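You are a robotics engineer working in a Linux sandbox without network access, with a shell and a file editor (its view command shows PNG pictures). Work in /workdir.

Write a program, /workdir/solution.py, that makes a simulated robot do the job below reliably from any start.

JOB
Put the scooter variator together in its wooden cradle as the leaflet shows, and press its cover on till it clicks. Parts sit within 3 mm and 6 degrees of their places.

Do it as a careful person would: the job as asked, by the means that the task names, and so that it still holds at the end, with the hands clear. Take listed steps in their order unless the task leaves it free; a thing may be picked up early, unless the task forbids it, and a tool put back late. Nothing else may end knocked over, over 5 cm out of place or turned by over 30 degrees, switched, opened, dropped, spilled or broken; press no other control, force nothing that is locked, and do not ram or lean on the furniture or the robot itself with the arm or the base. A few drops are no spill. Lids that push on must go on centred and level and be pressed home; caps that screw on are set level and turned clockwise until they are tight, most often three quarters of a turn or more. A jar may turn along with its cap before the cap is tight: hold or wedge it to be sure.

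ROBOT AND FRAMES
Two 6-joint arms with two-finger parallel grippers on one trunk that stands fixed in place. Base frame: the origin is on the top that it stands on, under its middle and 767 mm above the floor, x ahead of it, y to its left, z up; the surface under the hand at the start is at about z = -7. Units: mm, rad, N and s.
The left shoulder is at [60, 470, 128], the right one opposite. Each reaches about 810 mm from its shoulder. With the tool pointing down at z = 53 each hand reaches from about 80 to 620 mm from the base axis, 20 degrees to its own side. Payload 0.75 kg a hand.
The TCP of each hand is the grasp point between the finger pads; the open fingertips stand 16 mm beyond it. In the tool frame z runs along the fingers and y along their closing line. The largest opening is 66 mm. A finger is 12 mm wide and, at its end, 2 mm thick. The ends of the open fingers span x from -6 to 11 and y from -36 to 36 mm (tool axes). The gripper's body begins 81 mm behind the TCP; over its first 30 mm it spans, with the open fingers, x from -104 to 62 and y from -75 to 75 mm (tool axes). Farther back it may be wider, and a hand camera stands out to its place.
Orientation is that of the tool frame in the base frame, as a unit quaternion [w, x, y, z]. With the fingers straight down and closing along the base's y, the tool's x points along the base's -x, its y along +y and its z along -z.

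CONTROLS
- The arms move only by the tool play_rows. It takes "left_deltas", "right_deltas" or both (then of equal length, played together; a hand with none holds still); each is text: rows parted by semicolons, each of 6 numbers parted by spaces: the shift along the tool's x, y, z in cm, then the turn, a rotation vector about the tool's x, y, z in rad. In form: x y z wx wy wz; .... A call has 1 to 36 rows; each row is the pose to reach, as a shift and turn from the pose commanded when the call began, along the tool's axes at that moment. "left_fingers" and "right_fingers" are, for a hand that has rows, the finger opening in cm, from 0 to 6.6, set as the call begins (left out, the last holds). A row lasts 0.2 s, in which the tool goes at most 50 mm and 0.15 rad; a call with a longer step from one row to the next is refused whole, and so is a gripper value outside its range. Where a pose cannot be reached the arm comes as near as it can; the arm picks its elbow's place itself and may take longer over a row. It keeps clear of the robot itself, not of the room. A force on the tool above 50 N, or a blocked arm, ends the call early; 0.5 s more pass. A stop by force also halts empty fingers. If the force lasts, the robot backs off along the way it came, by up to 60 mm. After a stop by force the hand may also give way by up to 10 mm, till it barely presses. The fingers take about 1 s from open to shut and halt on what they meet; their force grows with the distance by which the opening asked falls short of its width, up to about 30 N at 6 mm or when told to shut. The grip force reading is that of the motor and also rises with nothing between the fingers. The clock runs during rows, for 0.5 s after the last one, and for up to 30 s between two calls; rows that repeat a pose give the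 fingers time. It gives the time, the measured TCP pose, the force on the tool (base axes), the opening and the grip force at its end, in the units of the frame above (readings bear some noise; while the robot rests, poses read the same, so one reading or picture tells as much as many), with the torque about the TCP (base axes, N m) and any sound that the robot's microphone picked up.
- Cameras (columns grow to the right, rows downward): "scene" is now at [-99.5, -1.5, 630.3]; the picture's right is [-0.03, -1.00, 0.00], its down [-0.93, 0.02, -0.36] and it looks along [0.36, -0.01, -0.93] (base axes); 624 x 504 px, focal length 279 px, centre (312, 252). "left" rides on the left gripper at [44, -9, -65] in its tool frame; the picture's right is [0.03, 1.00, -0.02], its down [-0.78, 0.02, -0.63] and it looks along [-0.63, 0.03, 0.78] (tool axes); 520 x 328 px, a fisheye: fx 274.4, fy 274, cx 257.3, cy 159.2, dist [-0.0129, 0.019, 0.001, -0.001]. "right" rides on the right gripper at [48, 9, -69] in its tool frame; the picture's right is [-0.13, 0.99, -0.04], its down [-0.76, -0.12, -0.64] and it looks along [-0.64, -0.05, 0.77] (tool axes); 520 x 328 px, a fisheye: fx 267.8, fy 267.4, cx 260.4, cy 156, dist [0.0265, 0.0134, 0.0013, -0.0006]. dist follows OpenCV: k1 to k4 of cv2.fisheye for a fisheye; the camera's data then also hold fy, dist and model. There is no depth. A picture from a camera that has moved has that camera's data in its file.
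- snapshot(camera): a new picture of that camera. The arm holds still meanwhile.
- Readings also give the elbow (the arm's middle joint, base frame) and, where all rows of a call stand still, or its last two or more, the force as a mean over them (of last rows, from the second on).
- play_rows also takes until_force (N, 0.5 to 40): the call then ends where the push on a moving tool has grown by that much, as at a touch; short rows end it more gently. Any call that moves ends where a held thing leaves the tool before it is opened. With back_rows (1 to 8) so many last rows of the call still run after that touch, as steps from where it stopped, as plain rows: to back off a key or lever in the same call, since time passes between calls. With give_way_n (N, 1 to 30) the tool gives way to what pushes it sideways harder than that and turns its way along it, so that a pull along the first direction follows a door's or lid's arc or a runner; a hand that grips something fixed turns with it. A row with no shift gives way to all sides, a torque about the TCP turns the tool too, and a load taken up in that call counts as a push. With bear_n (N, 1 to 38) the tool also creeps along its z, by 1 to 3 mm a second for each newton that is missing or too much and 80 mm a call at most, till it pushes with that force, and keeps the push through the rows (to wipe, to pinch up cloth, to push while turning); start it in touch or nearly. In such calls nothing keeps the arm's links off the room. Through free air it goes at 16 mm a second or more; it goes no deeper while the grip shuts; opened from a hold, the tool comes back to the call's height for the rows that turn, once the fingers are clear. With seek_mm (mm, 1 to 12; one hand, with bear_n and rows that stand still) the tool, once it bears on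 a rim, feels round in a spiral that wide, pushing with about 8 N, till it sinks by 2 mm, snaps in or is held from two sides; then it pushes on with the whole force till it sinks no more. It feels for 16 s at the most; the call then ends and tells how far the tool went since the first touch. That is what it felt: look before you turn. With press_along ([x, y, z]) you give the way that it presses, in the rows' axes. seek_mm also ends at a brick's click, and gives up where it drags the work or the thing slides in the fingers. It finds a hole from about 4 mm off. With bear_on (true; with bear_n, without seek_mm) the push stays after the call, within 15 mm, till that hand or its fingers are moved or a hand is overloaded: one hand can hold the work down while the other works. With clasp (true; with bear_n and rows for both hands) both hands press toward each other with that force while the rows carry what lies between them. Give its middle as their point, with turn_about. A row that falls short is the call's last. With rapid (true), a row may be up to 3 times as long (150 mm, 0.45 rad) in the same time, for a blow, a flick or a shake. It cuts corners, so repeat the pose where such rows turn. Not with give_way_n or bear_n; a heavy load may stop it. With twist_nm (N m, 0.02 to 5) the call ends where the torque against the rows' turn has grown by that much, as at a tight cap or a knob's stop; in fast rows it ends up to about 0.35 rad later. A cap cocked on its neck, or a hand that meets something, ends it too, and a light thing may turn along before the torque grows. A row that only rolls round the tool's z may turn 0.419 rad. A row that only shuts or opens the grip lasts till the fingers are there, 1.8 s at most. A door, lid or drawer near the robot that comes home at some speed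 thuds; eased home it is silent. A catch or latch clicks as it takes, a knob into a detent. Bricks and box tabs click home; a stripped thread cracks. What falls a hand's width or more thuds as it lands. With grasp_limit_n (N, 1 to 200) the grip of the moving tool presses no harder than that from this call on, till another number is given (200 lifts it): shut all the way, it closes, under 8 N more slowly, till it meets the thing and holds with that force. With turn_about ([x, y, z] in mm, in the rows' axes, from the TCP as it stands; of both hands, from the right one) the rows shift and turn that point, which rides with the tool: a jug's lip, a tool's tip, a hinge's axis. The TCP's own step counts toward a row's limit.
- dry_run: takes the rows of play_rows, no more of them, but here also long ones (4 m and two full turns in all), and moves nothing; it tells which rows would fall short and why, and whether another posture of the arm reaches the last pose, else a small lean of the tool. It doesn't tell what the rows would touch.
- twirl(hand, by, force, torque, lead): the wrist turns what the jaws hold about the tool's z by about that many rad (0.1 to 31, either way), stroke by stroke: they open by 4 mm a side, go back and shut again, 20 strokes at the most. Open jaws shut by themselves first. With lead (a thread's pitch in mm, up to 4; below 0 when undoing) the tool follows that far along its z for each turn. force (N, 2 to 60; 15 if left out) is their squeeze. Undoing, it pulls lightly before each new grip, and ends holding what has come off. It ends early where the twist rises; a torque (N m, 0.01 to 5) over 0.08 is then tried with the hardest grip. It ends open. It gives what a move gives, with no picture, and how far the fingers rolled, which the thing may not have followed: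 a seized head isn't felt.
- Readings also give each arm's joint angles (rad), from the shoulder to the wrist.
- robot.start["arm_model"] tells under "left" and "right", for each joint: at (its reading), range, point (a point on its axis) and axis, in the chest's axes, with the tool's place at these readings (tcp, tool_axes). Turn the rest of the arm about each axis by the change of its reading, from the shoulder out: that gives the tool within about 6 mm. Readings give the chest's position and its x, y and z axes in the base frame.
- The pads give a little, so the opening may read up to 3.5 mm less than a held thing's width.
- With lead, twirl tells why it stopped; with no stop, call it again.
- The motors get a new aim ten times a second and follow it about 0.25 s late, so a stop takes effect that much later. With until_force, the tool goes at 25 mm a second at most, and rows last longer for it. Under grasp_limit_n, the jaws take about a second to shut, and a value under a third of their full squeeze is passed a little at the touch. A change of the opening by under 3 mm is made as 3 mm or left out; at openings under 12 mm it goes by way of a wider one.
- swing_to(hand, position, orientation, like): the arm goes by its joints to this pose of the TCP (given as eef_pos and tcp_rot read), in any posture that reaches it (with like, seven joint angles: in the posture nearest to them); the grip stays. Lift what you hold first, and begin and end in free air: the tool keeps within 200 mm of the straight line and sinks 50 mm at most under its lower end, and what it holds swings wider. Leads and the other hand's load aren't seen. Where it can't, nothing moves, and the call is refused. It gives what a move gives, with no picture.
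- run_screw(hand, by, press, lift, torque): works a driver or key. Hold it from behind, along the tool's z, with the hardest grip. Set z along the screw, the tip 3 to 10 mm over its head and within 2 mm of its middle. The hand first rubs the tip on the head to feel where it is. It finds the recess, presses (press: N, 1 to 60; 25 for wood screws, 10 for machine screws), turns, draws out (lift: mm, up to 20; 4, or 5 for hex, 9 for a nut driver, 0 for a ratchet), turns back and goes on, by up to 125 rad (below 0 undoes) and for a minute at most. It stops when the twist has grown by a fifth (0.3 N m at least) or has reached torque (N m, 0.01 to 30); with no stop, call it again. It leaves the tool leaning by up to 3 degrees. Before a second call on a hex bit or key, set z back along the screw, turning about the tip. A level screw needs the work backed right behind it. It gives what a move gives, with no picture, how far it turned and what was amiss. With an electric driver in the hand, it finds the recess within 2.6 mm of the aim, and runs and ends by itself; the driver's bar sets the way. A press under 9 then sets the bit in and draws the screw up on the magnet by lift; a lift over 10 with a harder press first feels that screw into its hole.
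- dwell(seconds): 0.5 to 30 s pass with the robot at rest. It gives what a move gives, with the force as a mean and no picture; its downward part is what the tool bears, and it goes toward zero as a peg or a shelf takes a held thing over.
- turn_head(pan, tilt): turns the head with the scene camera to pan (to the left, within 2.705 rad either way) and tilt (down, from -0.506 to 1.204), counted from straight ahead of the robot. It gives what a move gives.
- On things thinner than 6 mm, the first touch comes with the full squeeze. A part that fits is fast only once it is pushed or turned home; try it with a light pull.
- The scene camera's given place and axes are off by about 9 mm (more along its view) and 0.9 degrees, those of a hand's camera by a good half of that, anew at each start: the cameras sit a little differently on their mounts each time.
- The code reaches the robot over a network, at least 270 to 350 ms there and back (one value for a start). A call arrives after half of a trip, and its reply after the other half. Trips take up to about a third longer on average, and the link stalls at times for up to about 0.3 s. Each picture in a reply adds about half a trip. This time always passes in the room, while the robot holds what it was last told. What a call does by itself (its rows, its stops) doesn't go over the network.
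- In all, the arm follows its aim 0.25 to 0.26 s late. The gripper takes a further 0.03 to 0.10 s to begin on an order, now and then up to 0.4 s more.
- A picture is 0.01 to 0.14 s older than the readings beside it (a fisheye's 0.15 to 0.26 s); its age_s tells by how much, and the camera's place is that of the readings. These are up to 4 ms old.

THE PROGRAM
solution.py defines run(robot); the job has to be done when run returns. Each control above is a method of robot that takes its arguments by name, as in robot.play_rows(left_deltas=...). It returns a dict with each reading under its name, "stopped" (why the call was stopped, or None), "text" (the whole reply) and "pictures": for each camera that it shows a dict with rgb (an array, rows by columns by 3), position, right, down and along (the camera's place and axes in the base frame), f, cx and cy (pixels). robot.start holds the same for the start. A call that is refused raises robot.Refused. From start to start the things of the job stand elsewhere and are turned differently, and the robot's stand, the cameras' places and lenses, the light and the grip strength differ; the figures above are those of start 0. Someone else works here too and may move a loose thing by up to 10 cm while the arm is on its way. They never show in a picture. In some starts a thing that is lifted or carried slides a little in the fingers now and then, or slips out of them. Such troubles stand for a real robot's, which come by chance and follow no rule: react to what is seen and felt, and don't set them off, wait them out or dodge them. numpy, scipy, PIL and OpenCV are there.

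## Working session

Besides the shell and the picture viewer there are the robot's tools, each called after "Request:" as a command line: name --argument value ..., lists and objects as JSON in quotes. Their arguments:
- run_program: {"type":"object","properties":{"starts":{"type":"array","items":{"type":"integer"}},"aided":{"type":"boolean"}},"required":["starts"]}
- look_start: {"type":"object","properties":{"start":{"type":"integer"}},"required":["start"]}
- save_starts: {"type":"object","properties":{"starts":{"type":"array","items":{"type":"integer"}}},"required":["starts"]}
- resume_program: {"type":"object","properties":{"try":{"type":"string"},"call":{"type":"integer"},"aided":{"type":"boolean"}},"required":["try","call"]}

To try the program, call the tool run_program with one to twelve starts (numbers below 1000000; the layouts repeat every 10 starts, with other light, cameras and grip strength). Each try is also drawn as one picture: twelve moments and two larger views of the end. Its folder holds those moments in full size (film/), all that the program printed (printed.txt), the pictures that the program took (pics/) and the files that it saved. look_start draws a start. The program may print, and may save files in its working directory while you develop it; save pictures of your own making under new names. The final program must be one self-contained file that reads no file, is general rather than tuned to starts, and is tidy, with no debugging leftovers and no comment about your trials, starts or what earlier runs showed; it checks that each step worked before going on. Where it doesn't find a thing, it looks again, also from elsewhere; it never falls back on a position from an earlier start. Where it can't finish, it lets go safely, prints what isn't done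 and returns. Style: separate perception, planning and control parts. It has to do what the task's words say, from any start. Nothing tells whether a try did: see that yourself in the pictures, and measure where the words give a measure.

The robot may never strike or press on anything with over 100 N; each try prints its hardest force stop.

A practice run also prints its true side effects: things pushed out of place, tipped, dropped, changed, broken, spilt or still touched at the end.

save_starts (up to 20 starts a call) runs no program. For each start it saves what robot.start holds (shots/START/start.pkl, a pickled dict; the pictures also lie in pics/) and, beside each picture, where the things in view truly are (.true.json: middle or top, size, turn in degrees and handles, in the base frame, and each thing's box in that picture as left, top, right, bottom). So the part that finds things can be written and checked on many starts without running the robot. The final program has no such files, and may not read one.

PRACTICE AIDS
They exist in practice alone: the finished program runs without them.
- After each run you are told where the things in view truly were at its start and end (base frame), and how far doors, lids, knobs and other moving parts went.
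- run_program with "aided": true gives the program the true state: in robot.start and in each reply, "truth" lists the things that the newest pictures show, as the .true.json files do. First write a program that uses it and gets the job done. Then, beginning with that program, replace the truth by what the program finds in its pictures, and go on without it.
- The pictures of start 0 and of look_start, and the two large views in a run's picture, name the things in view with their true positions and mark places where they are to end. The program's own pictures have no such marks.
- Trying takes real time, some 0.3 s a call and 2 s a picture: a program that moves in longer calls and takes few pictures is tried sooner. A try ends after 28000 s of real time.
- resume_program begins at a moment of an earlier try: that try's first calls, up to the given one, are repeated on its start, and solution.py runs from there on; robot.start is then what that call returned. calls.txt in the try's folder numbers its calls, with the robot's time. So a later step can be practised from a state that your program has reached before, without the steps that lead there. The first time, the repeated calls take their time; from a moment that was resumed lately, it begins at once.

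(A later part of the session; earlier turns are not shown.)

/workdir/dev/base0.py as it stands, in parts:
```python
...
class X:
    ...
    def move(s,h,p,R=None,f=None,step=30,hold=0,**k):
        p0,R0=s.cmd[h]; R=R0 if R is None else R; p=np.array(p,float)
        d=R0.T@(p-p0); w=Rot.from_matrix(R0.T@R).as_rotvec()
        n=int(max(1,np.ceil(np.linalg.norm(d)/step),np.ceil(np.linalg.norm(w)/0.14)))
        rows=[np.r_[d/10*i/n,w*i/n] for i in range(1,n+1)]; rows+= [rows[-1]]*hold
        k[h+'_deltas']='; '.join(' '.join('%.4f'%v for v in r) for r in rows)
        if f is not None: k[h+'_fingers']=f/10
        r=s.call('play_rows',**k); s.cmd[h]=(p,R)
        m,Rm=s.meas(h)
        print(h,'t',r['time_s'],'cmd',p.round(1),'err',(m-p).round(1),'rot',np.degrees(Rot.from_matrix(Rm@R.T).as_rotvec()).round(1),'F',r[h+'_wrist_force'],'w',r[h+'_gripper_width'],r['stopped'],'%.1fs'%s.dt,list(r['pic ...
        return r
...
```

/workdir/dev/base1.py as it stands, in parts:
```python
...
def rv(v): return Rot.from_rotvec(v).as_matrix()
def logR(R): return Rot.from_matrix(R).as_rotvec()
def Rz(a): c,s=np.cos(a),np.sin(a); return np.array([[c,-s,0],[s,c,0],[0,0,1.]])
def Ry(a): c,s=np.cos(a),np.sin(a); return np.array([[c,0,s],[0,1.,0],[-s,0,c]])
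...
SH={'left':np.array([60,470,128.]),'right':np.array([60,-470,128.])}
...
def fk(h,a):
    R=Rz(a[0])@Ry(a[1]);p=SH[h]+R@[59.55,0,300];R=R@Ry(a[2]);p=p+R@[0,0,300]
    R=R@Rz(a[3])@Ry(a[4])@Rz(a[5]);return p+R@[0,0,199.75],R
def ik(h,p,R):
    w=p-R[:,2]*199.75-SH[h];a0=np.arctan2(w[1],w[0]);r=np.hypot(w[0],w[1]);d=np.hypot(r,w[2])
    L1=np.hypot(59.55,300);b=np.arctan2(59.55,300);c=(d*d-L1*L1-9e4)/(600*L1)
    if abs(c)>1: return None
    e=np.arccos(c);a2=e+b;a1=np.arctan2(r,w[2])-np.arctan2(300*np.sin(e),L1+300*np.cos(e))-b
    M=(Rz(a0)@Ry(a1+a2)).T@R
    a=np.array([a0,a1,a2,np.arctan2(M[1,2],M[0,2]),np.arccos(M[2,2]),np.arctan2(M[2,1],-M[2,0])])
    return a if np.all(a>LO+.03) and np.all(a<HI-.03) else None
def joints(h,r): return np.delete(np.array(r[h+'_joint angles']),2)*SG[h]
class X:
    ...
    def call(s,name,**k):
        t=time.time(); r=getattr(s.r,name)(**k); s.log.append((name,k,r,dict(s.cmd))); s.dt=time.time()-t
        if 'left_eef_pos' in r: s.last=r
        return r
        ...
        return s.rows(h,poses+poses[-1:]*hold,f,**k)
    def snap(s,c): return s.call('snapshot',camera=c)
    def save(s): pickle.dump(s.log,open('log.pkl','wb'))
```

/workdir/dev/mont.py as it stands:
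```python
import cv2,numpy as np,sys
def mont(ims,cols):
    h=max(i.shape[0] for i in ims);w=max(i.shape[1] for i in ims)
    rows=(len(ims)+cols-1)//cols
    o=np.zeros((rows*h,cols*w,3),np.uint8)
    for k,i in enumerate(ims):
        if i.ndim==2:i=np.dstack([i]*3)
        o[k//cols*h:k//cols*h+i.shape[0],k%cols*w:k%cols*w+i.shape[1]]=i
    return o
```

```bash
cd /workdir && cat > dev/fr.py <<'E'
import sys;sys.path.insert(0,'dev')
from base1 import *
L=pickle.load(open(sys.argv[1]+'/log.pkl','rb'))
h=sys.argv[2]
prev=None
for i,(n,k,r,c) in enumerate(L):
    if (n=='play_rows' and h+'_deltas' in k) or n=='dwell':
        ac=ik(h,*c[h]);a=joints(h,r)
        if prev is not None and (i<30 or 75<i<175 and i%1==0 and not 115<i<128):
            print(i,'dcmd',((ac-prev)*1e3).round().astype(int),'err',((a-ac)*1e3).round().astype(int),'perr',(r[h+'_eef_pos']-c[h][0]).round(1),'F',r[h+'_wrist_force'])
        prev=ac
E
python3 dev/fr.py runs/005_start3 left
```

```text
5 dcmd [-814  735 -674    0  -61   59] err [-2  4  5 10  5 -3] perr [ 0.3  2.7 -3. ] F [-3.5, 8.6, -2.2]
7 dcmd [  41  353 -495  -55  398   34] err [-1  6 -1 13  7 -5] perr [ 1.7  2.  -2.6] F [-6.2, 12.1, -1.4]
9 dcmd [ -26 -217  457   55 -497  -19] err [ -1  35 -14  12  11  -3] perr [  1.5   0.3 -12. ] F [7.0, -12.4, -0.2]
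11 dcmd [ -30   41  -68    0   27 -903] err [ 1  2  7 12  2  4] perr [ 1.7  3.3 -3.2] F [-4.6, 10.7, -1.3]
13 dcmd [  -3   55  -93    0   38 -701] err [-1  3  5 12  2 -1] perr [ 1.7  2.8 -3.2] F [-4.2, 10.2, -2.3]
15 dcmd [  23   56  -97    0   41 -849] err [-5 -1 13 14 -3  3] perr [-0.6  2.4 -3.6] F [-4.4, 10.4, -0.9]
17 dcmd [  47 -139  235    0  -96 3363] err [ -4  28  -5  14   2 -10] perr [  0.3  -0.1 -11.5] F [5.7, -10.6, -0.4]
19 dcmd [ 16  46 -76   0  30 714] err [-5 -1  9 12 -2 -9] perr [-0.8  1.7 -2.3] F [-5.8, 8.4, -2.0]
21 dcmd [ -5  56 -95   0  39 693] err [ 0 -1 10 12 -3 -9] perr [ 0.8  3.4 -2.8] F [-5.6, 9.2, -1.9]
23 dcmd [-22  40 -68   0  29 676] err [ 0  1 10 14  0 -9] perr [ 0.9  3.2 -3.1] F [-5.6, 11.7, -1.9]
25 dcmd [ -109   272  -447   245   542 -2150] err [2 5 3 8 3 3] perr [ 2.3  2.  -2.6] F [-7.6, 16.5, -2.3]
27 dcmd [  276  -728  1233  -620 -1189   273] err [-1 23 -9 21  7 -7] perr [ 1.6  0.8 -8.1] F [5.8, -7.6, -1.0]
29 dcmd [ -340   -19    26   711   -38 -1647] err [ 3 21 -1  8  4  0] perr [ 2.4  1.1 -8. ] F [2.4, -9.0, -2.0]
77 dcmd [-315  350 -296 -113  -90 -115] err [ 0 -6 15 16  4 -3] perr [ 0.9  6.2 -1.9] F [-2.7, 6.6, -1.4]
79 dcmd [  67  375 -503   19  101 -643] err [ 0  0 12  9  3  1] perr [-0.1  4.3 -3.1] F [-4.4, 8.2, -1.0]
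81 dcmd [ 28  24 -39   0  15  28] err [ 1  0  7 10  1 -8] perr [ 0.6  3.1 -2.5] F [-4.5, 8.6, -2.2]
82 dcmd [-28 -24  39   0 -15 -28] err [ 0 24 -9  9  8 -1] perr [ 1.8  0.8 -8.8] F [5.3, -9.2, 0.8]
84 dcmd [-29 -22  36   0 -14 -29] err [ 1 29 -7 10  5  0] perr [  1.8   0.9 -11.4] F [5.4, -11.0, -0.5]
85 dcmd [ 29  22 -36   0  14  29] err [-2  7 14 10  1 -9] perr [-0.6  3.8 -7.2] F [-1.9, 5.6, -3.3]
87 dcmd [ 15 -45  73   0 -27  15] err [-1 27 -6 10  5 -8] perr [  0.9   0.5 -10.9] F [4.9, -10.6, -0.7]
88 dcmd [-15  45 -73   0  27 -15] err [ 1 -2 12 10  3 -1] perr [ 0.6  3.9 -2.4] F [-3.6, 9.7, -0.9]
90 dcmd [-14  47 -78   0  30 -14] err [ 3 -1 12 10  1  1] perr [ 1.3  4.3 -3. ] F [-4.4, 9.2, -1.8]
91 dcmd [ 14 -47  78   0 -30  14] err [-2 29 -9 10  8 -9] perr [  0.5   0.2 -11.4] F [5.2, -11.1, 0.1]
93 dcmd [  0  -7 -19   0  26   0] err [-2 28 10 10 -2 -8] perr [ -0.7   3.2 -16.4] F [0.0, -1.3, -4.3]
94 dcmd [  0   7  19   0 -26   0] err [-2 21 -7 10  6 -8] perr [ 0.5  0.4 -8.1] F [4.9, -9.9, 1.2]
96 dcmd [  0   8  18   0 -26   0] err [-2 13 -6 10  8 -6] perr [ 0.5  0.3 -4.5] F [3.2, -5.7, 2.0]
97 dcmd [  0  -8 -18   0  26   0] err [-2 21 10 10  1 -8] perr [ -1.2   3.9 -13.1] F [-1.0, 0.3, -3.7]
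99 dcmd [  41  -14   26 -102  -30   68] err [ 1 27 -8 15  6 -4] perr [  3.1   1.5 -11.5] F [5.5, -10.7, -0.5]
100 dcmd [-41  14 -26 102  30 -68] err [ 0 14  7  9  4  3] perr [ 0.4  3.7 -8.5] F [-2.7, 4.4, -2.2]
102 dcmd [-41  18 -26  98  36 -62] err [1 0 9 7 1 6] perr [ 0.7  3.  -2.7] F [-4.0, 9.2, -1.3]
103 dcmd [ 41 -18  26 -98 -36  62] err [-2 23 -9 16 10 -4] perr [ 2.2  1.3 -7.6] F [3.8, -6.5, 1.0]
105 dcmd [   9   70 -111  -22  139   13] err [-2  1  9 12  1 -1] perr [ 0.3  2.8 -2.6] F [-5.0, 9.5, -2.5]
106 dcmd [  -9  -70  111   22 -139  -13] err [ 1 29 -7  9  8  1] perr [  2.1   1.4 -11.5] F [5.9, -11.0, -0.3]
108 dcmd [ -10  -64  106   26 -139  -19] err [ 1 29 -8  9 10  1] perr [  1.9   1.2 -10.9] F [5.6, -8.9, -0.8]
109 dcmd [  10   64 -106  -26  139   19] err [-2 -5 19 14 -6 -2] perr [ 0.   4.1 -2.7] F [-4.1, 9.3, -1.4]
111 dcmd [  0   0   0   0   0 100] err [-2 -4 14 10 -3  1] perr [-0.1  3.6 -2.5] F [-3.8, 8.6, -0.3]
112 dcmd [   0    0    0    0    0 -100] err [-2 -2 14 10 -3 -1] perr [-0.1  3.6 -2.7] F [-4.2, 9.2, -2.3]
114 dcmd [   0    0    0    0    0 -100] err [-2  0 12 10 -3  5] perr [ 0.   3.3 -2.9] F [-5.1, 8.9, -1.7]
115 dcmd [  0   0   0   0   0 100] err [-2  0 12 10 -3 -6] perr [ 0.   3.3 -3. ] F [-4.1, 8.2, -1.1]
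128 dcmd [0 0 0 0 0 0] err [ 4 15 -2 15  2 -3] perr [ 3.6  0.5 -2.7] F [1.8, -5.5, -1.3]
130 dcmd [0 0 0 0 0 0] err [ 4 15 -2 15 -2 -5] perr [ 3.8  0.1 -2.8] F [-0.1, 1.1, -1.5]
132 dcmd [ 3  1 -1  0  0  3] err [ 1 15 -1 14  0 -6] perr [ 2.7  0.4 -2.8] F [1.3, -6.6, -1.5]
133 dcmd [ 3  1 -1  0  0  3] err [-1 14  0 13  0 -7] perr [ 2.1  0.6 -2.8] F [1.7, -6.2, -1.0]
134 dcmd [ 3  1 -1  0  0  3] err [ 1 13  1 13  1 -5] perr [ 2.5  1.  -2.7] F [0.9, -6.1, -1.2]
135 dcmd [ 3  1 -1  0  0  3] err [ 1 12  2 12 -1 -5] perr [ 2.5  0.9 -3. ] F [1.0, -3.7, -0.9]
136 dcmd [ 3  1 -1  0  0  3] err [ 1 11  3 12 -2 -5] perr [ 2.4  1.2 -3. ] F [0.6, -3.3, -1.6]
137 dcmd [ 3  1 -1  0  0  3] err [ 1 10  4 11 -2 -4] perr [ 2.   1.7 -3. ] F [1.1, -2.8, -0.8]
138 dcmd [-3 -1  1  0  0 -3] err [ 5 11  3 12 -2 -1] perr [ 3.   1.8 -3. ] F [1.1, -4.6, -1.3]
139 dcmd [-3 -1  1  0  0 -3] err [ 6 12  2 12 -3  0] perr [ 3.3  1.4 -2.9] F [2.5, -4.8, -1.3]
140 dcmd [-3 -1  1  0  0 -3] err [ 5 13  1 13 -3 -1] perr [ 3.1  0.9 -2.6] F [2.5, -4.5, -1.5]
141 dcmd [-3 -1  1  0  0 -3] err [ 6 14  0 13 -4  2] perr [ 4.   0.8 -2.6] F [2.6, -7.4, -1.5]
142 dcmd [-3 -1  1  0  0 -3] err [ 6 13 -1 14 -4  1] perr [ 3.9  0.5 -2.6] F [2.4, -5.6, -1.3]
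143 dcmd [-3 -1  1  0  0 -3] err [ 6 13 -2 14 -4  1] perr [ 4.   0.  -2.8] F [1.7, -6.4, -1.5]
144 dcmd [-3 -1  1  0  0 -3] err [ 5 12 -2 15 -3  0] perr [ 4.2  0.1 -2.3] F [1.9, -6.9, -2.0]
145 dcmd [-3 -1  1  0  0 -3] err [ 6 13 -1 15 -3  2] perr [ 4.3  0.6 -2.9] F [2.0, -7.8, -1.4]
146 dcmd [-3 -1  1  0  0 -3] err [ 6 14 -1 16 -3  2] perr [ 4.   0.3 -2.8] F [1.6, -5.8, -1.8]
147 dcmd [-3 -1  1  0  0 -3] err [ 6 12 -2 14 -4  1] perr [ 4.   0.1 -2.2] F [2.4, -6.2, -2.1]
148 dcmd [14  3 -3  2 -1 13] err [ 1  8  1 12 -2 -6] perr [ 2.2  1.1 -2.4] F [1.6, -4.1, -0.7]
149 dcmd [ 0 -2 -2  0  4  1] err [ 1 10  3 12 -6 -5] perr [ 2.4  1.1 -3.4] F [1.0, -5.3, -1.3]
150 dcmd [ 0 -2 -2  0  4  1] err [ 1 12  5 12 -5 -6] perr [ 2.1  1.7 -4.1] F [0.7, -4.5, -3.2]
151 dcmd [ 0 -2 -2  0  4  1] err [ 2 12  7 13 -4 -6] perr [ 2.1  2.5 -4.6] F [1.8, -5.0, -2.3]
152 dcmd [ 0 -2 -2  0  4  1] err [ 2 10  9 13 -1 -5] perr [ 2.1  3.7 -4.9] F [0.7, -2.3, -3.7]
153 dcmd [ 0 -2 -2  0  4  1] err [ 2 12 11 13 -2 -3] perr [ 2.   4.2 -5.4] F [0.5, -1.5, -4.5]
154 dcmd [ 0 -2 -2  0  4  1] err [ 2 14 13 13 -6 -4] perr [ 2.   4.2 -6.4] F [0.2, -1.0, -4.6]
155 dcmd [ 0  2  2  0 -4 -1] err [ 2 12 11 13 -2 -3] perr [ 2.   4.2 -5.4] F [-0.6, -2.1, -5.2]
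156 dcmd [ 0  2  2  0 -4 -1] err [ 2 10  9 13  1 -3] perr [ 2.   4.2 -4.4] F [0.2, -1.3, -2.4]
157 dcmd [ 0  2  2  0 -4 -1] err [ 2  9  7 13  3 -2] perr [ 2.1  3.6 -3.5] F [1.0, -1.0, -1.2]
158 dcmd [ 0  2  2  0 -4 -1] err [ 1  7  5 12  4 -2] perr [ 2.1  3.4 -2.5] F [0.2, -1.9, -0.8]
159 dcmd [ 0  2  2  0 -4 -1] err [ 1  5  3 12  5 -1] perr [ 2.2  2.6 -1.3] F [0.2, -1.7, 0.3]
160 dcmd [ 0  2  2  0 -4 -1] err [ 1  3  1 12  5 -1] perr [ 2.2  2.  -0.4] F [0.2, -1.9, 0.3]
161 dcmd [ 0  2  2  0 -4 -1] err [ 1  2 -1 12  3  0] perr [2.5 1.2 0.2] F [0.4, -0.8, 1.1]
162 dcmd [ 0  2  2  0 -4 -1] err [ 1  0 -3 12  3 -2] perr [2.6 0.3 1.5] F [0.2, -0.6, 2.5]
163 dcmd [ 0  2  2  0 -4 -1] err [ 1 -2 -4 11  4 -1] perr [ 2.6 -0.3  2.3] F [0.8, -0.4, 2.7]
164 dcmd [ 0  2  2  0 -4 -1] err [ 1 -4 -2 11  3 -1] perr [ 2.7 -0.4  2.2] F [0.7, -1.8, 2.9]
165 dcmd [ 0 -7 -8 -1 15  2] err [ 1  3  5 12 -7 -3] perr [ 2.2  0.6 -1.6] F [0.3, -0.7, 0.2]
166 dcmd [0 0 0 0 0 0] err [ 1  3  5 12 -7 -3] perr [ 2.2  0.6 -1.6] F [0.6, -0.9, -1.8]
167 dcmd [0 0 0 0 0 0] err [ 1  3  5 12 -7 -3] perr [ 2.2  0.6 -1.6] F [1.0, -0.7, 0.2]
168 dcmd [ 1000  -283  -140  -133   295 -1037] err [ 1 -4 14  2 -7 10] perr [-1.6  1.3 -3.3] F [-3.2, 2.3, -4.3]
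```

```bash
cd /workdir && cat > dev/sfm.py <<'E'
import sys;sys.path.insert(0,'dev')
from base1 import *
import cv2
from scipy import sparse
from scipy.sparse.linalg import spsolve
def proj(p,X):
    r=np.hypot(X[...,0],X[...,1])+1e-12;th=np.arctan2(r,X[...,2]);k=p['dist'];t2=th*th
    d=th*(1+t2*(k[0]+t2*(k[1]+t2*(k[2]+t2*k[3]))))/r
    return np.stack([p['f']*X[...,0]*d+p['cx'],p['fy']*X[...,1]*d+p['cy']],-1)
def rays(p,uv):
    x=(uv[...,0]-p['cx'])/p['f'];y=(uv[...,1]-p['cy'])/p['fy'];d=np.hypot(x,y)+1e-12;th=d.copy();k=p['dist']
    for _ in range(8): t2=th*th;th=d/(1+t2*(k[0]+t2*(k[1]+t2*(k[2]+t2*k[3]))))
    return np.stack([x/d*np.sin(th),y/d*np.sin(th),np.cos(th)],-1)
def camR(p):
    return Rot.from_matrix(np.array([p['right'],p['down'],p['along']]).T).as_matrix()
def load(run):
    L=pickle.load(open(run+'/log.pkl','rb'));V=[];last=L[0][2]
    for i,(n,k,r,c) in enumerate(L):
        if 'left_eef_pos' in r: last=r
        if n=='snapshot' and k['camera']!='scene':
            h=k['camera'];p=r['pictures'][h]
            V.append(dict(i=i,h=h,p=p,R=camR(p),t=np.array(p['position']),a=joints(h,last),read=last,w=last[h+'_gripper_width'],cmd=c[h]))
    return L,V
if __name__=='__main__':
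    run=sys.argv[1];L,V=load(run)
    T={t['name']:t for t in L[0][2]['truth']};zt=T['blue parts board']['foot_top_z'][0]
    fm={}
    for h in('left','right'):
        st=np.array([v['p']['rgb'].max(2) for v in V if v['h']==h and v['w']>65]);m=np.percentile(st,90,axis=0)
        th,_=cv2.threshold(m.astype(np.uint8),0,255,cv2.THRESH_OTSU)
        fm[h]=cv2.erode((m>th).astype(np.uint8),np.ones((13,13)))
    lf=T['variator leaflet'];Rl=Rz(np.radians(lf['yaw']+90))
    planes=[(np.array([-30,-480,zt]),np.array([0,1.,0]),np.array([1.,0,0]),(1370,800),0.7),
            (np.array(lf['centre'])+Rl@[-110,-230,-160],Rl@[0,1,0],Rl@[.574,0,.819],(660,540),0.7)]
    sift=cv2.SIFT_create(contrastThreshold=0.015)
    for v in V:
        g=cv2.cvtColor(v['p']['rgb'],cv2.COLOR_RGB2GRAY);v['f']=[];n=0;v['uv']=[];v['X']=[]
        mk=fm[v['h']] if v['w']>65 else cv2.erode((cv2.medianBlur(v['p']['rgb'].max(2),9)>85).astype(np.uint8),np.ones((13,13)))
        for o,e1,e2,(W,H),s in planes:
            gx,gy=np.meshgrid(np.arange(W,dtype=np.float32),np.arange(H,dtype=np.float32))
            Xc=(((o-v['t'])@v['R']).astype('f')+gx[...,None]*(s*e1@v['R']).astype('f')+gy[...,None]*(s*e2@v['R']).astype('f'))
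            uv=proj(v['p'],Xc).astype('f');nr=np.linalg.norm(Xc,axis=2);uv[(Xc[...,2]<0.3*nr)|(nr>480)]=-50
            im=cv2.remap(g,uv,None,cv2.INTER_CUBIC,borderMode=cv2.BORDER_REPLICATE);m=cv2.erode(cv2.remap(mk,uv,None,cv2.INTER_NEAREST),np.ones((9,9)))
            x0,y0,w,hh=cv2.boundingRect(m)
            kp=[]
            if w>20 and hh>20:
                im=im[y0:y0+hh,x0:x0+w];kp=sift.detect(im,m[y0:y0+hh,x0:x0+w])
                kp=list({k.pt:k for k in kp if k.size<10}.values());kp=sorted(kp,key=lambda k:-k.response)[:700]
            for k in kp:k.angle=0
            if len(kp)<5: v['f'].append(None);continue
            kp,d=sift.compute(im,kp);xy=(np.array([k.pt for k in kp])-0.25+[x0,y0])*s;Xw=o+xy[:,:1]*e1+xy[:,1:]*e2
            v['f'].append((xy,d,n));n+=len(xy);v['uv']+=list(proj(v['p'],(Xw-v['t'])@v['R']));v['X']+=list(Xw)
    par={}
    def find(a):
        while par.setdefault(a,a)!=a: par[a]=par[par[a]];a=par[a]
        return a
    for i in range(len(V)):
        for j in range(i):
            for a,b in zip(V[i]['f'],V[j]['f']):
                if a is None or b is None: continue
                D=(a[1]**2).sum(1)[:,None]+(b[1]**2).sum(1)-2*a[1]@b[1].T
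                D[np.abs(a[0][:,None]-b[0]).max(2)>60]=1e9
                m=D.argmin(1);s=np.partition(D,1,axis=1)
                ok=np.flatnonzero((s[:,0]<0.5*s[:,1])&(s[:,0]<220**2)&(D.argmin(0)[m]==np.arange(len(m))))
                if len(ok)<12: continue
                Hm,inl=cv2.findHomography(a[0][ok],b[0][m[ok]],cv2.RANSAC,0.8)
                if Hm is None or inl.sum()<10: continue
                for k in ok[inl.ravel()>0]: par[find((i,a[2]+k))]=find((j,b[2]+m[k]))
    tr={}
    for a in list(par): tr.setdefault(find(a),[]).append(a)
    tr=[t for t in tr.values() if len(t)>=4 and len({a[0] for a in t})==len(t)]
    ci=np.array([a[0] for t in tr for a in t]);pi=np.array([k for k,t in enumerate(tr) for a in t]);uv=np.array([V[a[0]]['uv'][a[1]] for t in tr for a in t])
    X=np.array([np.mean([V[a[0]]['X'][a[1]] for a in t],0) for t in tr]);X0=X.copy()
    print(len(V),'views',len(tr),'tracks',len(ci),'obs',np.bincount(ci,minlength=len(V)))
    R=np.array([v['R'] for v in V]);t=np.array([v['t'] for v in V]);t0=t.copy();hi=np.array([v['h']=='right' for v in V])[ci].astype(int)
    P0=[next(v['p'] for v in V if v['h']==h) for h in('left','right')];K=np.zeros((2,5))
    def pr(Xc,K):
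        o=np.zeros((len(Xc),2))
        for k in(0,1):
            p=dict(P0[k]);p['f']+=K[k,0];p['fy']+=K[k,1];p['cx']+=K[k,2];p['cy']+=K[k,3];p['dist']=p['dist']+[K[k,4]/100,0,0,0]
            o[hi==k]=proj(p,Xc[hi==k])
        return o
    nv=len(V);N=len(ci)
    for it in range(30):
        Xc=np.einsum('nij,ni->nj',R[ci],X[pi]-t[ci]);u=pr(Xc,K);r=u-uv;e=np.linalg.norm(r,axis=1)
        Jx=np.stack([(pr(Xc+d*1e-3,K)-u)/1e-3 for d in np.eye(3)],2)
        Jr=np.cross(Jx,Xc[:,None]);JX=np.einsum('nak,nik->nai',Jx,R[ci])
        JK=np.stack([(pr(Xc,K+d*1e-3)-u)/1e-3 for d in np.eye(5)],2)
        c=max(0.5,30*0.6**it);w=1/np.sqrt(1+(e/c)**2)
        cols=np.c_[ci[:,None]*6+np.arange(6),nv*6+10+pi[:,None]*3+np.arange(3),nv*6+hi[:,None]*5+np.arange(5)]
        vals=np.concatenate([Jr,-JX,JX,JK],2)*w[:,None,None]
        J=sparse.csr_matrix((vals.ravel(),(np.repeat(np.arange(2*N),14),np.repeat(cols,2,0).ravel())),shape=(2*N,nv*6+10+len(X)*3))
        lam=np.r_[np.tile([1,1,1,1e-4,1e-4,1e-4],nv),[1e9 if it<15 else 1e-3]*10,[1e-6]*(3*len(X))]
        g=J.T@(r*w[:,None]).ravel()+lam*np.r_[np.c_[np.zeros((nv,3)),t-t0].ravel(),K.ravel(),(X-X0).ravel()]
        A=(J.T@J+sparse.diags(lam)).tocsr();m=nv*6+10
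        Cb=A[m:,m:].tobsr((3,3));Cb.data=np.linalg.inv(Cb.data);B=A[:m,m:];BC=B@Cb.tocsr()
        d=np.linalg.solve((A[:m,:m]-BC@B.T).toarray(),-g[:m]+BC@g[m:]);dX=Cb@(-g[m:]-B.T@d)
        dc=d[:nv*6].reshape(-1,6);R=R@rv(dc[:,:3]);t=t+dc[:,3:];K=K+d[nv*6:].reshape(2,5);X=X+dX.reshape(-1,3)
        if it in(14,29): print(it,np.median(e),K)
    for k,v in enumerate(V): v['Rt']=R[k];v['tt']=t[k];v['n']=int(((ci==k)&(e<1)).sum());del v['f'],v['uv'],v['X']
    pickle.dump((V,X,X0,T,L[0][2]['truth']),open(run+'/sfm.pkl','wb'))
E
time (python3 dev/sfm.py runs/005_start0 & python3 dev/sfm.py runs/005_start3; wait; python3 dev/sfm.py runs/005_start4)
```

```text
111 views 1905 tracks 15556 obs [169 121 127  62 104  64  25  60  80  57  25  33  84  60  24  78 134  69 104  17 114 129  62 150 138 168  69 112 100  75  73 131  34  46 107 102 113 152 147 174 176 159
 149 176 169 180 165 184 197 168 130  89  74  60  48  26 118 183 387  62 124  59  75  62  79 111  90  87  54  44 108  86  83 137  78 128  30  63 185  69  60  92 156 134
 219 139  28 146 231  69 120 401 345 367 315 395 364 383 335 381 335 406 369 371 217 203 152 110  95  68 205]
14 0.20825593702528356 [[ 0. -0. -0.  0. -0.]
 [ 0. -0. -0.  0. -0.]]
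29 0.20570955117839115 [[ 0.62  0.33 -0.32  0.09 -0.1 ]
 [ 0.25  0.04 -0.75  0.28 -0.06]]
111 views 1690 tracks 15370 obs [143 137 218   5  79  68  85  82 110  84  78  96  73  25   0  65 117  99 159  58 130 183  55 234 154 109 108 129 116  53  99 182  67  71  80 143 175 282 282 269 285 242
 287 214 290 264 251 273 274 275 213 180 131 102  89  66 233 201 223   4  91  74  62  51  64  48  81  34   8  66  59 123   0 148  97 110  65  17 155  72  81  77 138  81
 184  54  14  97 191  82 147 268 212 243 185 242 239 240 195 237 178 294 302 288 139 148 125 114 101  99 151]
14 0.2324387534509313 [[ 0. -0. -0. -0. -0.]
 [ 0. -0. -0.  0. -0.]]
29 0.2297953072255529 [[ 0.1  -0.09 -0.65 -0.44 -0.14]
 [ 0.99  0.95 -0.44 -0.53 -0.31]]
114 views 1994 tracks 17987 obs [224 205 153 187 100 192  80  40  78  84 111  65  69 103  83  29  53 137  76 107  55 202 138  55 164 143 194  62 149 115  73 103 135  48  75 144 107 109 259 233 228 211
 218 251 195 243 228 242 253 243 238 150 120 133 115  95  34 139 178 129 229  87 130  89  63 135 137  96  82  75  88  30 113  64 172  95 181 166 176  80 103 141 121 119
 153 196 134 182  79  35  71 174 118 189 388 325 313 300 378 350 391 324 373 300 428 410 373 163 164 130  78  71  73 170]
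14 0.1965226475623799 [[ 0. -0. -0. -0. -0.]
 [ 0. -0. -0. -0.  0.]]
29 0.19439776456353244 [[ 0.16 -0.03 -0.67 -0.3  -0.08]
 [ 0.43  0.26 -0.54 -0.19 -0.08]]
real	7m51.512s
user	14m1.507s
sys	0m17.171s
```

```bash
cd /workdir && cat > dev/errfit.py <<'E'
import sys;sys.path.insert(0,'dev')
from sfm import *
from scipy.optimize import least_squares
def chain(h,a):
    ax=[];pt=[];R=np.eye(3);p=SH[h].copy();ax.append(R[:,2]);pt.append(p)
    R=Rz(a[0]);ax.append(R[:,1]);pt.append(p);R=R@Ry(a[1]);c=[(0.86,p+R@[20,0,207],1)];p=p+R@[59.55,0,300];ax.append(R[:,1]);pt.append(p)
    R=R@Ry(a[2]);c.append((0.38,p+R@[0,0,105],2));c.append((.41,p+R@[0,0,252],3));p=p+R@[0,0,300];ax.append(R[:,2]);pt.append(p)
    R=R@Rz(a[3]);ax.append(R[:,1]);pt.append(p);R=R@Ry(a[4]);c.append((.12,p+R@[-10,0,46],4));ax.append(R[:,2]);pt.append(p);R=R@Rz(a[5]);c.append((.6,p+R@[-18,0,105],5))
    return np.array([sum(np.cross((q-pt[j])/1e3,[0,0,-9.81*m])@ax[j] for m,q,k in c if k>=j) for j in range(6)])
def fit(run,use,verbose=False):
    V,X,X0,T,_=pickle.load(open(run+'/sfm.pkl','rb'));V=[v for v in V if v['n']>45]
    for v in V:
        v['p0']=np.array(v['read'][v['h']+'_eef_pos']);v['R0']=fk(v['h'],v['a'])[1];v['tau']=chain(v['h'],v['a'])
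        v['e']=v['a']-ik(v['h'],*v['cmd'])
    HE={}
    for h in('left','right'):
        W=[v for v in V if v['h']==h];Rm=Rot.from_matrix([v['R0'].T@v['R'] for v in W]).mean().as_matrix()
        HE[h]=(np.mean([v['R0'].T@(v['t']-v['p0']) for v in W],0),Rm)
        e=np.array([v['e'] for v in W]);lo,hi=np.percentile(e,[10,90],axis=0)
        for v in W: v['a']=ik(h,v['p0'],v['R']@Rm.T);v['s']=np.clip((v['e']-(lo+hi)/2)/(hi-lo)*2,-1,1)
    names=[('off',6),('comp',6),('back',6),('sgn',6),('het',3),('her',3),('base',6),('len',3)]
    names=[n for n in names if n[0] in use]
    def unpack(x):
        o={};k=7
        for h in('left','right'):
            o[h]={n:np.zeros(6 if n not in('het','her','len') else 3) for n in('off','comp','back','sgn','het','her','base','len')}
            for n,m in names:o[h][n]=x[k:k+m];k+=m
        return o
    def res(x):
        o=unpack(x);G=rv(x[:3]/1e3);out=[]
        for v in V:
            h=v['h'];q=o[h];a=v['a']+(q['off']+q['comp']*v['tau']+q['back']*v['s']+q['sgn']*np.tanh(v['tau']/.05))/1e3
            R=Rz(a[0])@Ry(a[1]);p=R@[59.55,0,300+q['len'][0]];R=R@Ry(a[2]);p=p+R@[0,0,300+q['len'][1]]
            R=R@Rz(a[3])@Ry(a[4])@Rz(a[5]);p=p+R@[0,0,199.75]
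            B=rv(q['base'][:3]/1e3);p=SH[h]+q['base'][3:]+B@p;R=B@R
            t=p+R@(HE[h][0]+q['het']);Rc=R@rv(q['her']/1e3)@HE[h][1]
            out.append(np.r_[G@v['tt']*(1+x[6]/1e3)+x[3:6]-t,logR(G@v['Rt']@Rc.T)*200])
        return np.r_[np.ravel(out),x*0.005]
    x=np.zeros(7+2*sum(m for _,m in names));s=least_squares(res,x,loss='soft_l1',max_nfev=15);r=res(s.x)[:len(V)*6].reshape(-1,6)
    print(run,use,'rms mm',r[:,:3].std(0),'deg',np.degrees(r[:,3:].std(0)/200),'G',s.x[:7])
    if verbose:
        for h,q in unpack(s.x).items():
            for n,_ in names: print('  ',h,n,q[n].round(1))
    return V,r,s.x,unpack(s.x),HE
if __name__=='__main__':
    run=sys.argv[1]
    fit(run,[]);fit(run,['off','het','her']);fit(run,['off','het','her','comp'],1);fit(run,['off','het','her','comp','back']);fit(run,['off','het','her','comp','sgn'],1);fit(run,['off','het','her','comp','sgn','back','base','len'],1)
E
export OMP_NUM_THREADS=1 OPENBLAS_NUM_THREADS=1; time (python3 dev/errfit.py runs/005_start0 >/tmp/a & python3 dev/errfit.py runs/005_start4; wait; cat /tmp/a)
```

```text
runs/005_start4 [] rms mm [4.14 3.48 3.19] deg [0.91 0.53 2.1 ] G [-4.9   5.32  6.55  0.   -0.12  2.81 -4.75]
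runs/005_start4 ['off', 'het', 'her'] rms mm [0.28 0.29 0.37] deg [0.05 0.06 0.05] G [  0.35 -15.86  -2.     7.12   4.92   4.37 -27.15]
runs/005_start4 ['off', 'het', 'her', 'comp'] rms mm [0.27 0.27 0.33] deg [0.05 0.06 0.04] G [ -0.33 -16.89  -1.96   7.63   4.77   3.69 -27.13]
   left off [-3.1  3.9  6.1 30.1 20.1  6.9]
   left comp [-0.  -0.5 -1.  -2.7 -0.2  9.8]
   left het [-8.3  0.4 -0.1]
   left her [-3.8  4.3  7. ]
   right off [ 16.    0.4   9.2 -24.3 -15.1 -11.7]
   right comp [ 0.  -0.1 -2.3 -1.7 -3.2  8.1]
   right het [-4.8  2.4 -4.3]
   right her [  9.6  -5.1 -11.8]
runs/005_start4 ['off', 'het', 'her', 'comp', 'back'] rms mm [0.26 0.26 0.31] deg [0.05 0.06 0.04] G [ -0.34 -16.44  -1.98   7.49   4.77   3.75 -27.14]
runs/005_start4 ['off', 'het', 'her', 'comp', 'sgn'] rms mm [0.27 0.27 0.33] deg [0.05 0.06 0.04] G [ -0.36 -16.91  -1.97   7.64   4.76   3.69 -27.14]
   left off [-3.1  2.   3.  30.1 20.1  6.9]
   left comp [ 0.  -0.5 -1.  -5.8  0.3  1. ]
   left sgn [ 0.   2.   3.   0.4 -0.1  0.7]
   left het [-8.3  0.4 -0.1]
   left her [-3.8  4.3  7. ]
   right off [ 16.    0.2   4.6 -24.3 -15.1 -11.7]
   right comp [-0.  -0.1 -2.3 -2.8 -4.6  1.1]
   right sgn [-0.   0.2  4.6  0.2  0.2  0.5]
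   right het [-4.8  2.4 -4.3]
   right her [  9.6  -5.1 -11.8]
runs/005_start4 ['off', 'het', 'her', 'comp', 'sgn', 'back', 'base', 'len'] rms mm [0.16 0.16 0.2 ] deg [0.03 0.04 0.03] G [   1.46  -12.76   -4.34    9.55    2.82   13.83 -156.97]
   left off [ -2.2 -15.9  16.7  27.5  19.5   7.9]
   left comp [ 0.  -0.2  1.3 -1.3  0.6  0.1]
   left back [-0.2  0.3 -0.  -0.   0.1 -0.1]
   left sgn [  0.  -15.9  16.7   0.2  -0.3   0.8]
   left het [-14.    1.7 -18.2]
   left her [-3.4  4.1  7.9]
   left base [  2.9   1.3  -2.3  -3.3 -65.3  -6.1]
   left len [-41.7 -40.1  -0. ]
   right off [  6.3 -20.8  19.3 -28.1 -15.2 -11.8]
   right comp [-0.  -0.1 -1.  -5.5 -7.5 -0.1]
   right back [ 0.1  0.2 -0.1  0.2 -0.2 -0.2]
   right sgn [ -0.  -20.8  19.3   0.2   0.3   0.2]
   right het [-10.5   2.2 -21.9]
   right her [  9.6  -5.5 -11.9]
   right base [-5.1 10.4  6.3 -6.3 62.4 -7.7]
   right len [-41.7 -40.2   0. ]
runs/005_start0 [] rms mm [1.36 1.33 2.43] deg [0.38 0.41 0.14] G [  1.57   0.02   4.04   2.29  -1.31   3.61 -16.34]
runs/005_start0 ['off', 'het', 'her'] rms mm [0.23 0.35 0.39] deg [0.06 0.08 0.07] G [ 11.29   0.78  -5.85   1.47   4.     2.75 -13.27]
runs/005_start0 ['off', 'het', 'her', 'comp'] rms mm [0.23 0.35 0.39] deg [0.05 0.08 0.07] G [ 11.5    0.74  -5.84   1.48   4.12   2.9  -13.35]
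   left off [ 3.7  1.7 -2.5  0.6 17.2  8.3]
   left comp [-0.   0.   0.5  0.9 -6.5 26.8]
   left het [-0.3  0.5 -2.9]
   left her [ -2.8 -11.    8.3]
   right off [ 2.6  3.3  2.2  1.4 -3.2  7.9]
   right comp [-0.  -0.1  0.5 -4.6 -3.5  2.6]
   right het [-0.9 -0.4  1.5]
   right her [-2.7 -7.9  8. ]
runs/005_start0 ['off', 'het', 'her', 'comp', 'back'] rms mm [0.23 0.34 0.38] deg [0.05 0.08 0.07] G [ 11.55   0.49  -5.79   1.54   4.13   2.88 -13.26]
runs/005_start0 ['off', 'het', 'her', 'comp', 'sgn'] rms mm [0.23 0.34 0.39] deg [0.05 0.08 0.07] G [ 11.54   0.74  -5.85   1.47   4.13   2.93 -13.34]
   left off [ 3.7  0.8 -1.   0.6 17.4  8.4]
   left comp [  0.    0.    0.4   7.4 -10.7   0.3]
   left sgn [ 0.   0.8 -1.  -0.9  0.5  1.9]
   left het [-0.3  0.5 -2.9]
   left her [ -2.8 -11.1   8.3]
   right off [ 2.6  1.6  1.1  1.5 -3.2  7.9]
   right comp [-0.  -0.1  0.5 -3.1 -6.  -2. ]
   right sgn [ 0.   1.6  1.1 -0.3  0.3  0.3]
   right het [-0.9 -0.4  1.5]
   right her [-2.7 -7.9  8. ]
runs/005_start0 ['off', 'het', 'her', 'comp', 'sgn', 'back', 'base', 'len'] rms mm [0.17 0.26 0.27] deg [0.05 0.08 0.07] G [  -5.32  -10.18   -2.37   11.36    0.81   22.01 -256.55]
   left off [  3.6 -32.6  32.6   3.7  17.    8. ]
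   left comp [ 0.   0.  -0.3  7.7 -9.   0.1]
   left back [ 0.1 -0.2 -0.5  0.  -0.1  0.4]
   left sgn [ -0.  -32.6  32.6  -1.    0.5   1.6]
   left het [-11.2   2.5 -34.8]
   left her [ -2.9 -11.1   8. ]
   left base [ -16.2   -7.     3.7   -7.3 -116.5  -16.7]
   left len [-77.4 -73.8  -0. ]
   right off [  3.1 -31.3  36.4   3.3  -3.2   7.8]
   right comp [-0.   0.1 -0.9 -4.4 -2.9 -0.9]
   right back [ 0.   0.1  0.1  0.3 -0.2  0.3]
   right sgn [ -0.  -31.3  36.4  -0.1   0.1   0.6]
   right het [-12.7  -2.5 -31.5]
   right her [-2.9 -7.7  7.8]
   right base [-16.1 -13.4   3.   -4.1 115.5  -5.3]
   right len [-77.7 -73.9   0. ]
real	0m40.332s
user	1m9.617s
sys	0m0.372s
```

```bash
cd /workdir
cat > dev/mkcal.py <<'E'
import sys;sys.path.insert(0,'dev')
from errfit import *
run=sys.argv[1]
V,r,x,o,HE=fit(run,['off','het','her'],1)
V,X,X0,T,truth=pickle.load(open(run+'/sfm.pkl','rb'));G=rv(x[:3]/1e3)
for v in V:
    h=v['h'];q=o[h];a=ik(h,np.array(v['read'][h+'_eef_pos']),v['R']@HE[h][1].T)
    if a is None:a=v['a']
    p,R=fk(h,a+q['off']/1e3);v['tool']=(p,R);v['he']=(HE[h][0]+q['het'],rv(q['her']/1e3)@HE[h][1])
    v['tm']=p+R@v['he'][0];v['Rm']=R@v['he'][1]
    v['ts']=G@v['tt']*(1+x[6]/1e3)+x[3:6];v['Rs']=G@v['Rt']
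X=X@G.T*(1+x[6]/1e3)+x[3:6]
pickle.dump((V,X,T,truth),open(run+'/cal.pkl','wb'))
zt=T['blue parts board']['foot_top_z'][0]
print(zt,np.histogram(X[:,2],np.arange(zt-5,zt+16))[0])
for z in (zt,zt+11):
  m=abs(X[:,2]-z)<4;A=np.c_[X[m,:2]-[250,50],np.ones(m.sum())];c=least_squares(lambda c:A@c-X[m,2],[0,0,z],loss='cauchy',f_scale=.3).x;print(c*[1e3,1e3,1])
E
export OMP_NUM_THREADS=1 OPENBLAS_NUM_THREADS=1; for s in 0 3 4; do python3 dev/mkcal.py runs/005_start$s; done
python3 -c "
import sys,pickle;sys.path.insert(0,'dev')
from mont import *
from sfm import *
V,X,T,_=pickle.load(open('runs/005_start0/cal.pkl','rb'))
P=np.array(T['variator pulley']['centre']);ims=[]
for k in [57,59,60,63,67,68]:
    v=V[k];u=proj(v['p'],(P-v['tm'])@v['Rm']);s=2.7
    M=np.array([[-s,0,300+s*u[0]],[0,-s,300+s*u[1]]]);ims.append(cv2.warpAffine(v['p']['rgb'][...,::-1],M,(600,560),flags=cv2.INTER_CUBIC))
cv2.imwrite('view/m0.png',np.clip(mont(ims,3)*1.4,0,255))
"
```

```text
runs/005_start0 ['off', 'het', 'her'] rms mm [0.23 0.35 0.39] deg [0.06 0.08 0.07] G [ 11.29   0.78  -5.85   1.47   4.     2.75 -13.27]
   left off [ 3.6  2.1 -1.1  0.5 17.1  8.3]
   left het [-0.3  0.5 -2.7]
   left her [ -2.8 -11.2   8.3]
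   right off [ 2.6  2.4  3.8  1.2 -2.7  7.9]
   right het [-0.9 -0.4  1.8]
   right her [-2.8 -8.2  7.9]
-7.0 [  4   4   9  40 130 385  60   8  11   8   9   4  13  11  10  19  26  11  17   8]
[-4.26  2.2  -7.12]
[4.42 0.12 3.77]
runs/005_start3 ['off', 'het', 'her'] rms mm [0.28 0.29 0.22] deg [0.09 0.07 0.03] G [-2.63  7.35  0.34 -4.27 -1.97  4.7   2.95]
   left off [  8.4   8.3   4.4 -34.2 -29.5  19.5]
   left het [ 3.6 -1.9 -8.7]
   left her [-7.  10.7 19.5]
   right off [  0.3   9.7   3.5 -13.7 -13.   -4.4]
   right het [ 3.5  4.4 -8.1]
   right her [ 2.  -3.7 -4.6]
-2.0 [ 10  61  79 317 245  64  19   7  10   9  12  14  20  19  24  24  17  17  20  16]
[-9.59 -1.76 -4.45]
[3.83 0.47 8.64]
runs/005_start4 ['off', 'het', 'her'] rms mm [0.28 0.29 0.37] deg [0.05 0.06 0.05] G [  0.35 -15.86  -2.     7.12   4.92   4.37 -27.15]
   left off [-3.6  0.4  2.  29.5 22.6  6.9]
   left het [-8.3  0.4 -0.2]
   left her [-3.5  4.3  7. ]
   right off [ 16.4  -1.8   1.3 -23.2 -14.1 -11.6]
   right het [-4.9  2.5 -4.2]
   right her [  9.3  -5.1 -11.7]
-8.0 [  0   3   2   9 266 369  38  10   9  10   7   8   6   9  15  17  30  26  21  15]
[ 0.75 -1.6  -7.83]
[ 0.02 -1.88  3.86][ WARN:0@0.378] global loadsave.cpp:1063 imwrite_ Unsupported depth image for selected encoder is fallbacked to CV_8U.
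```

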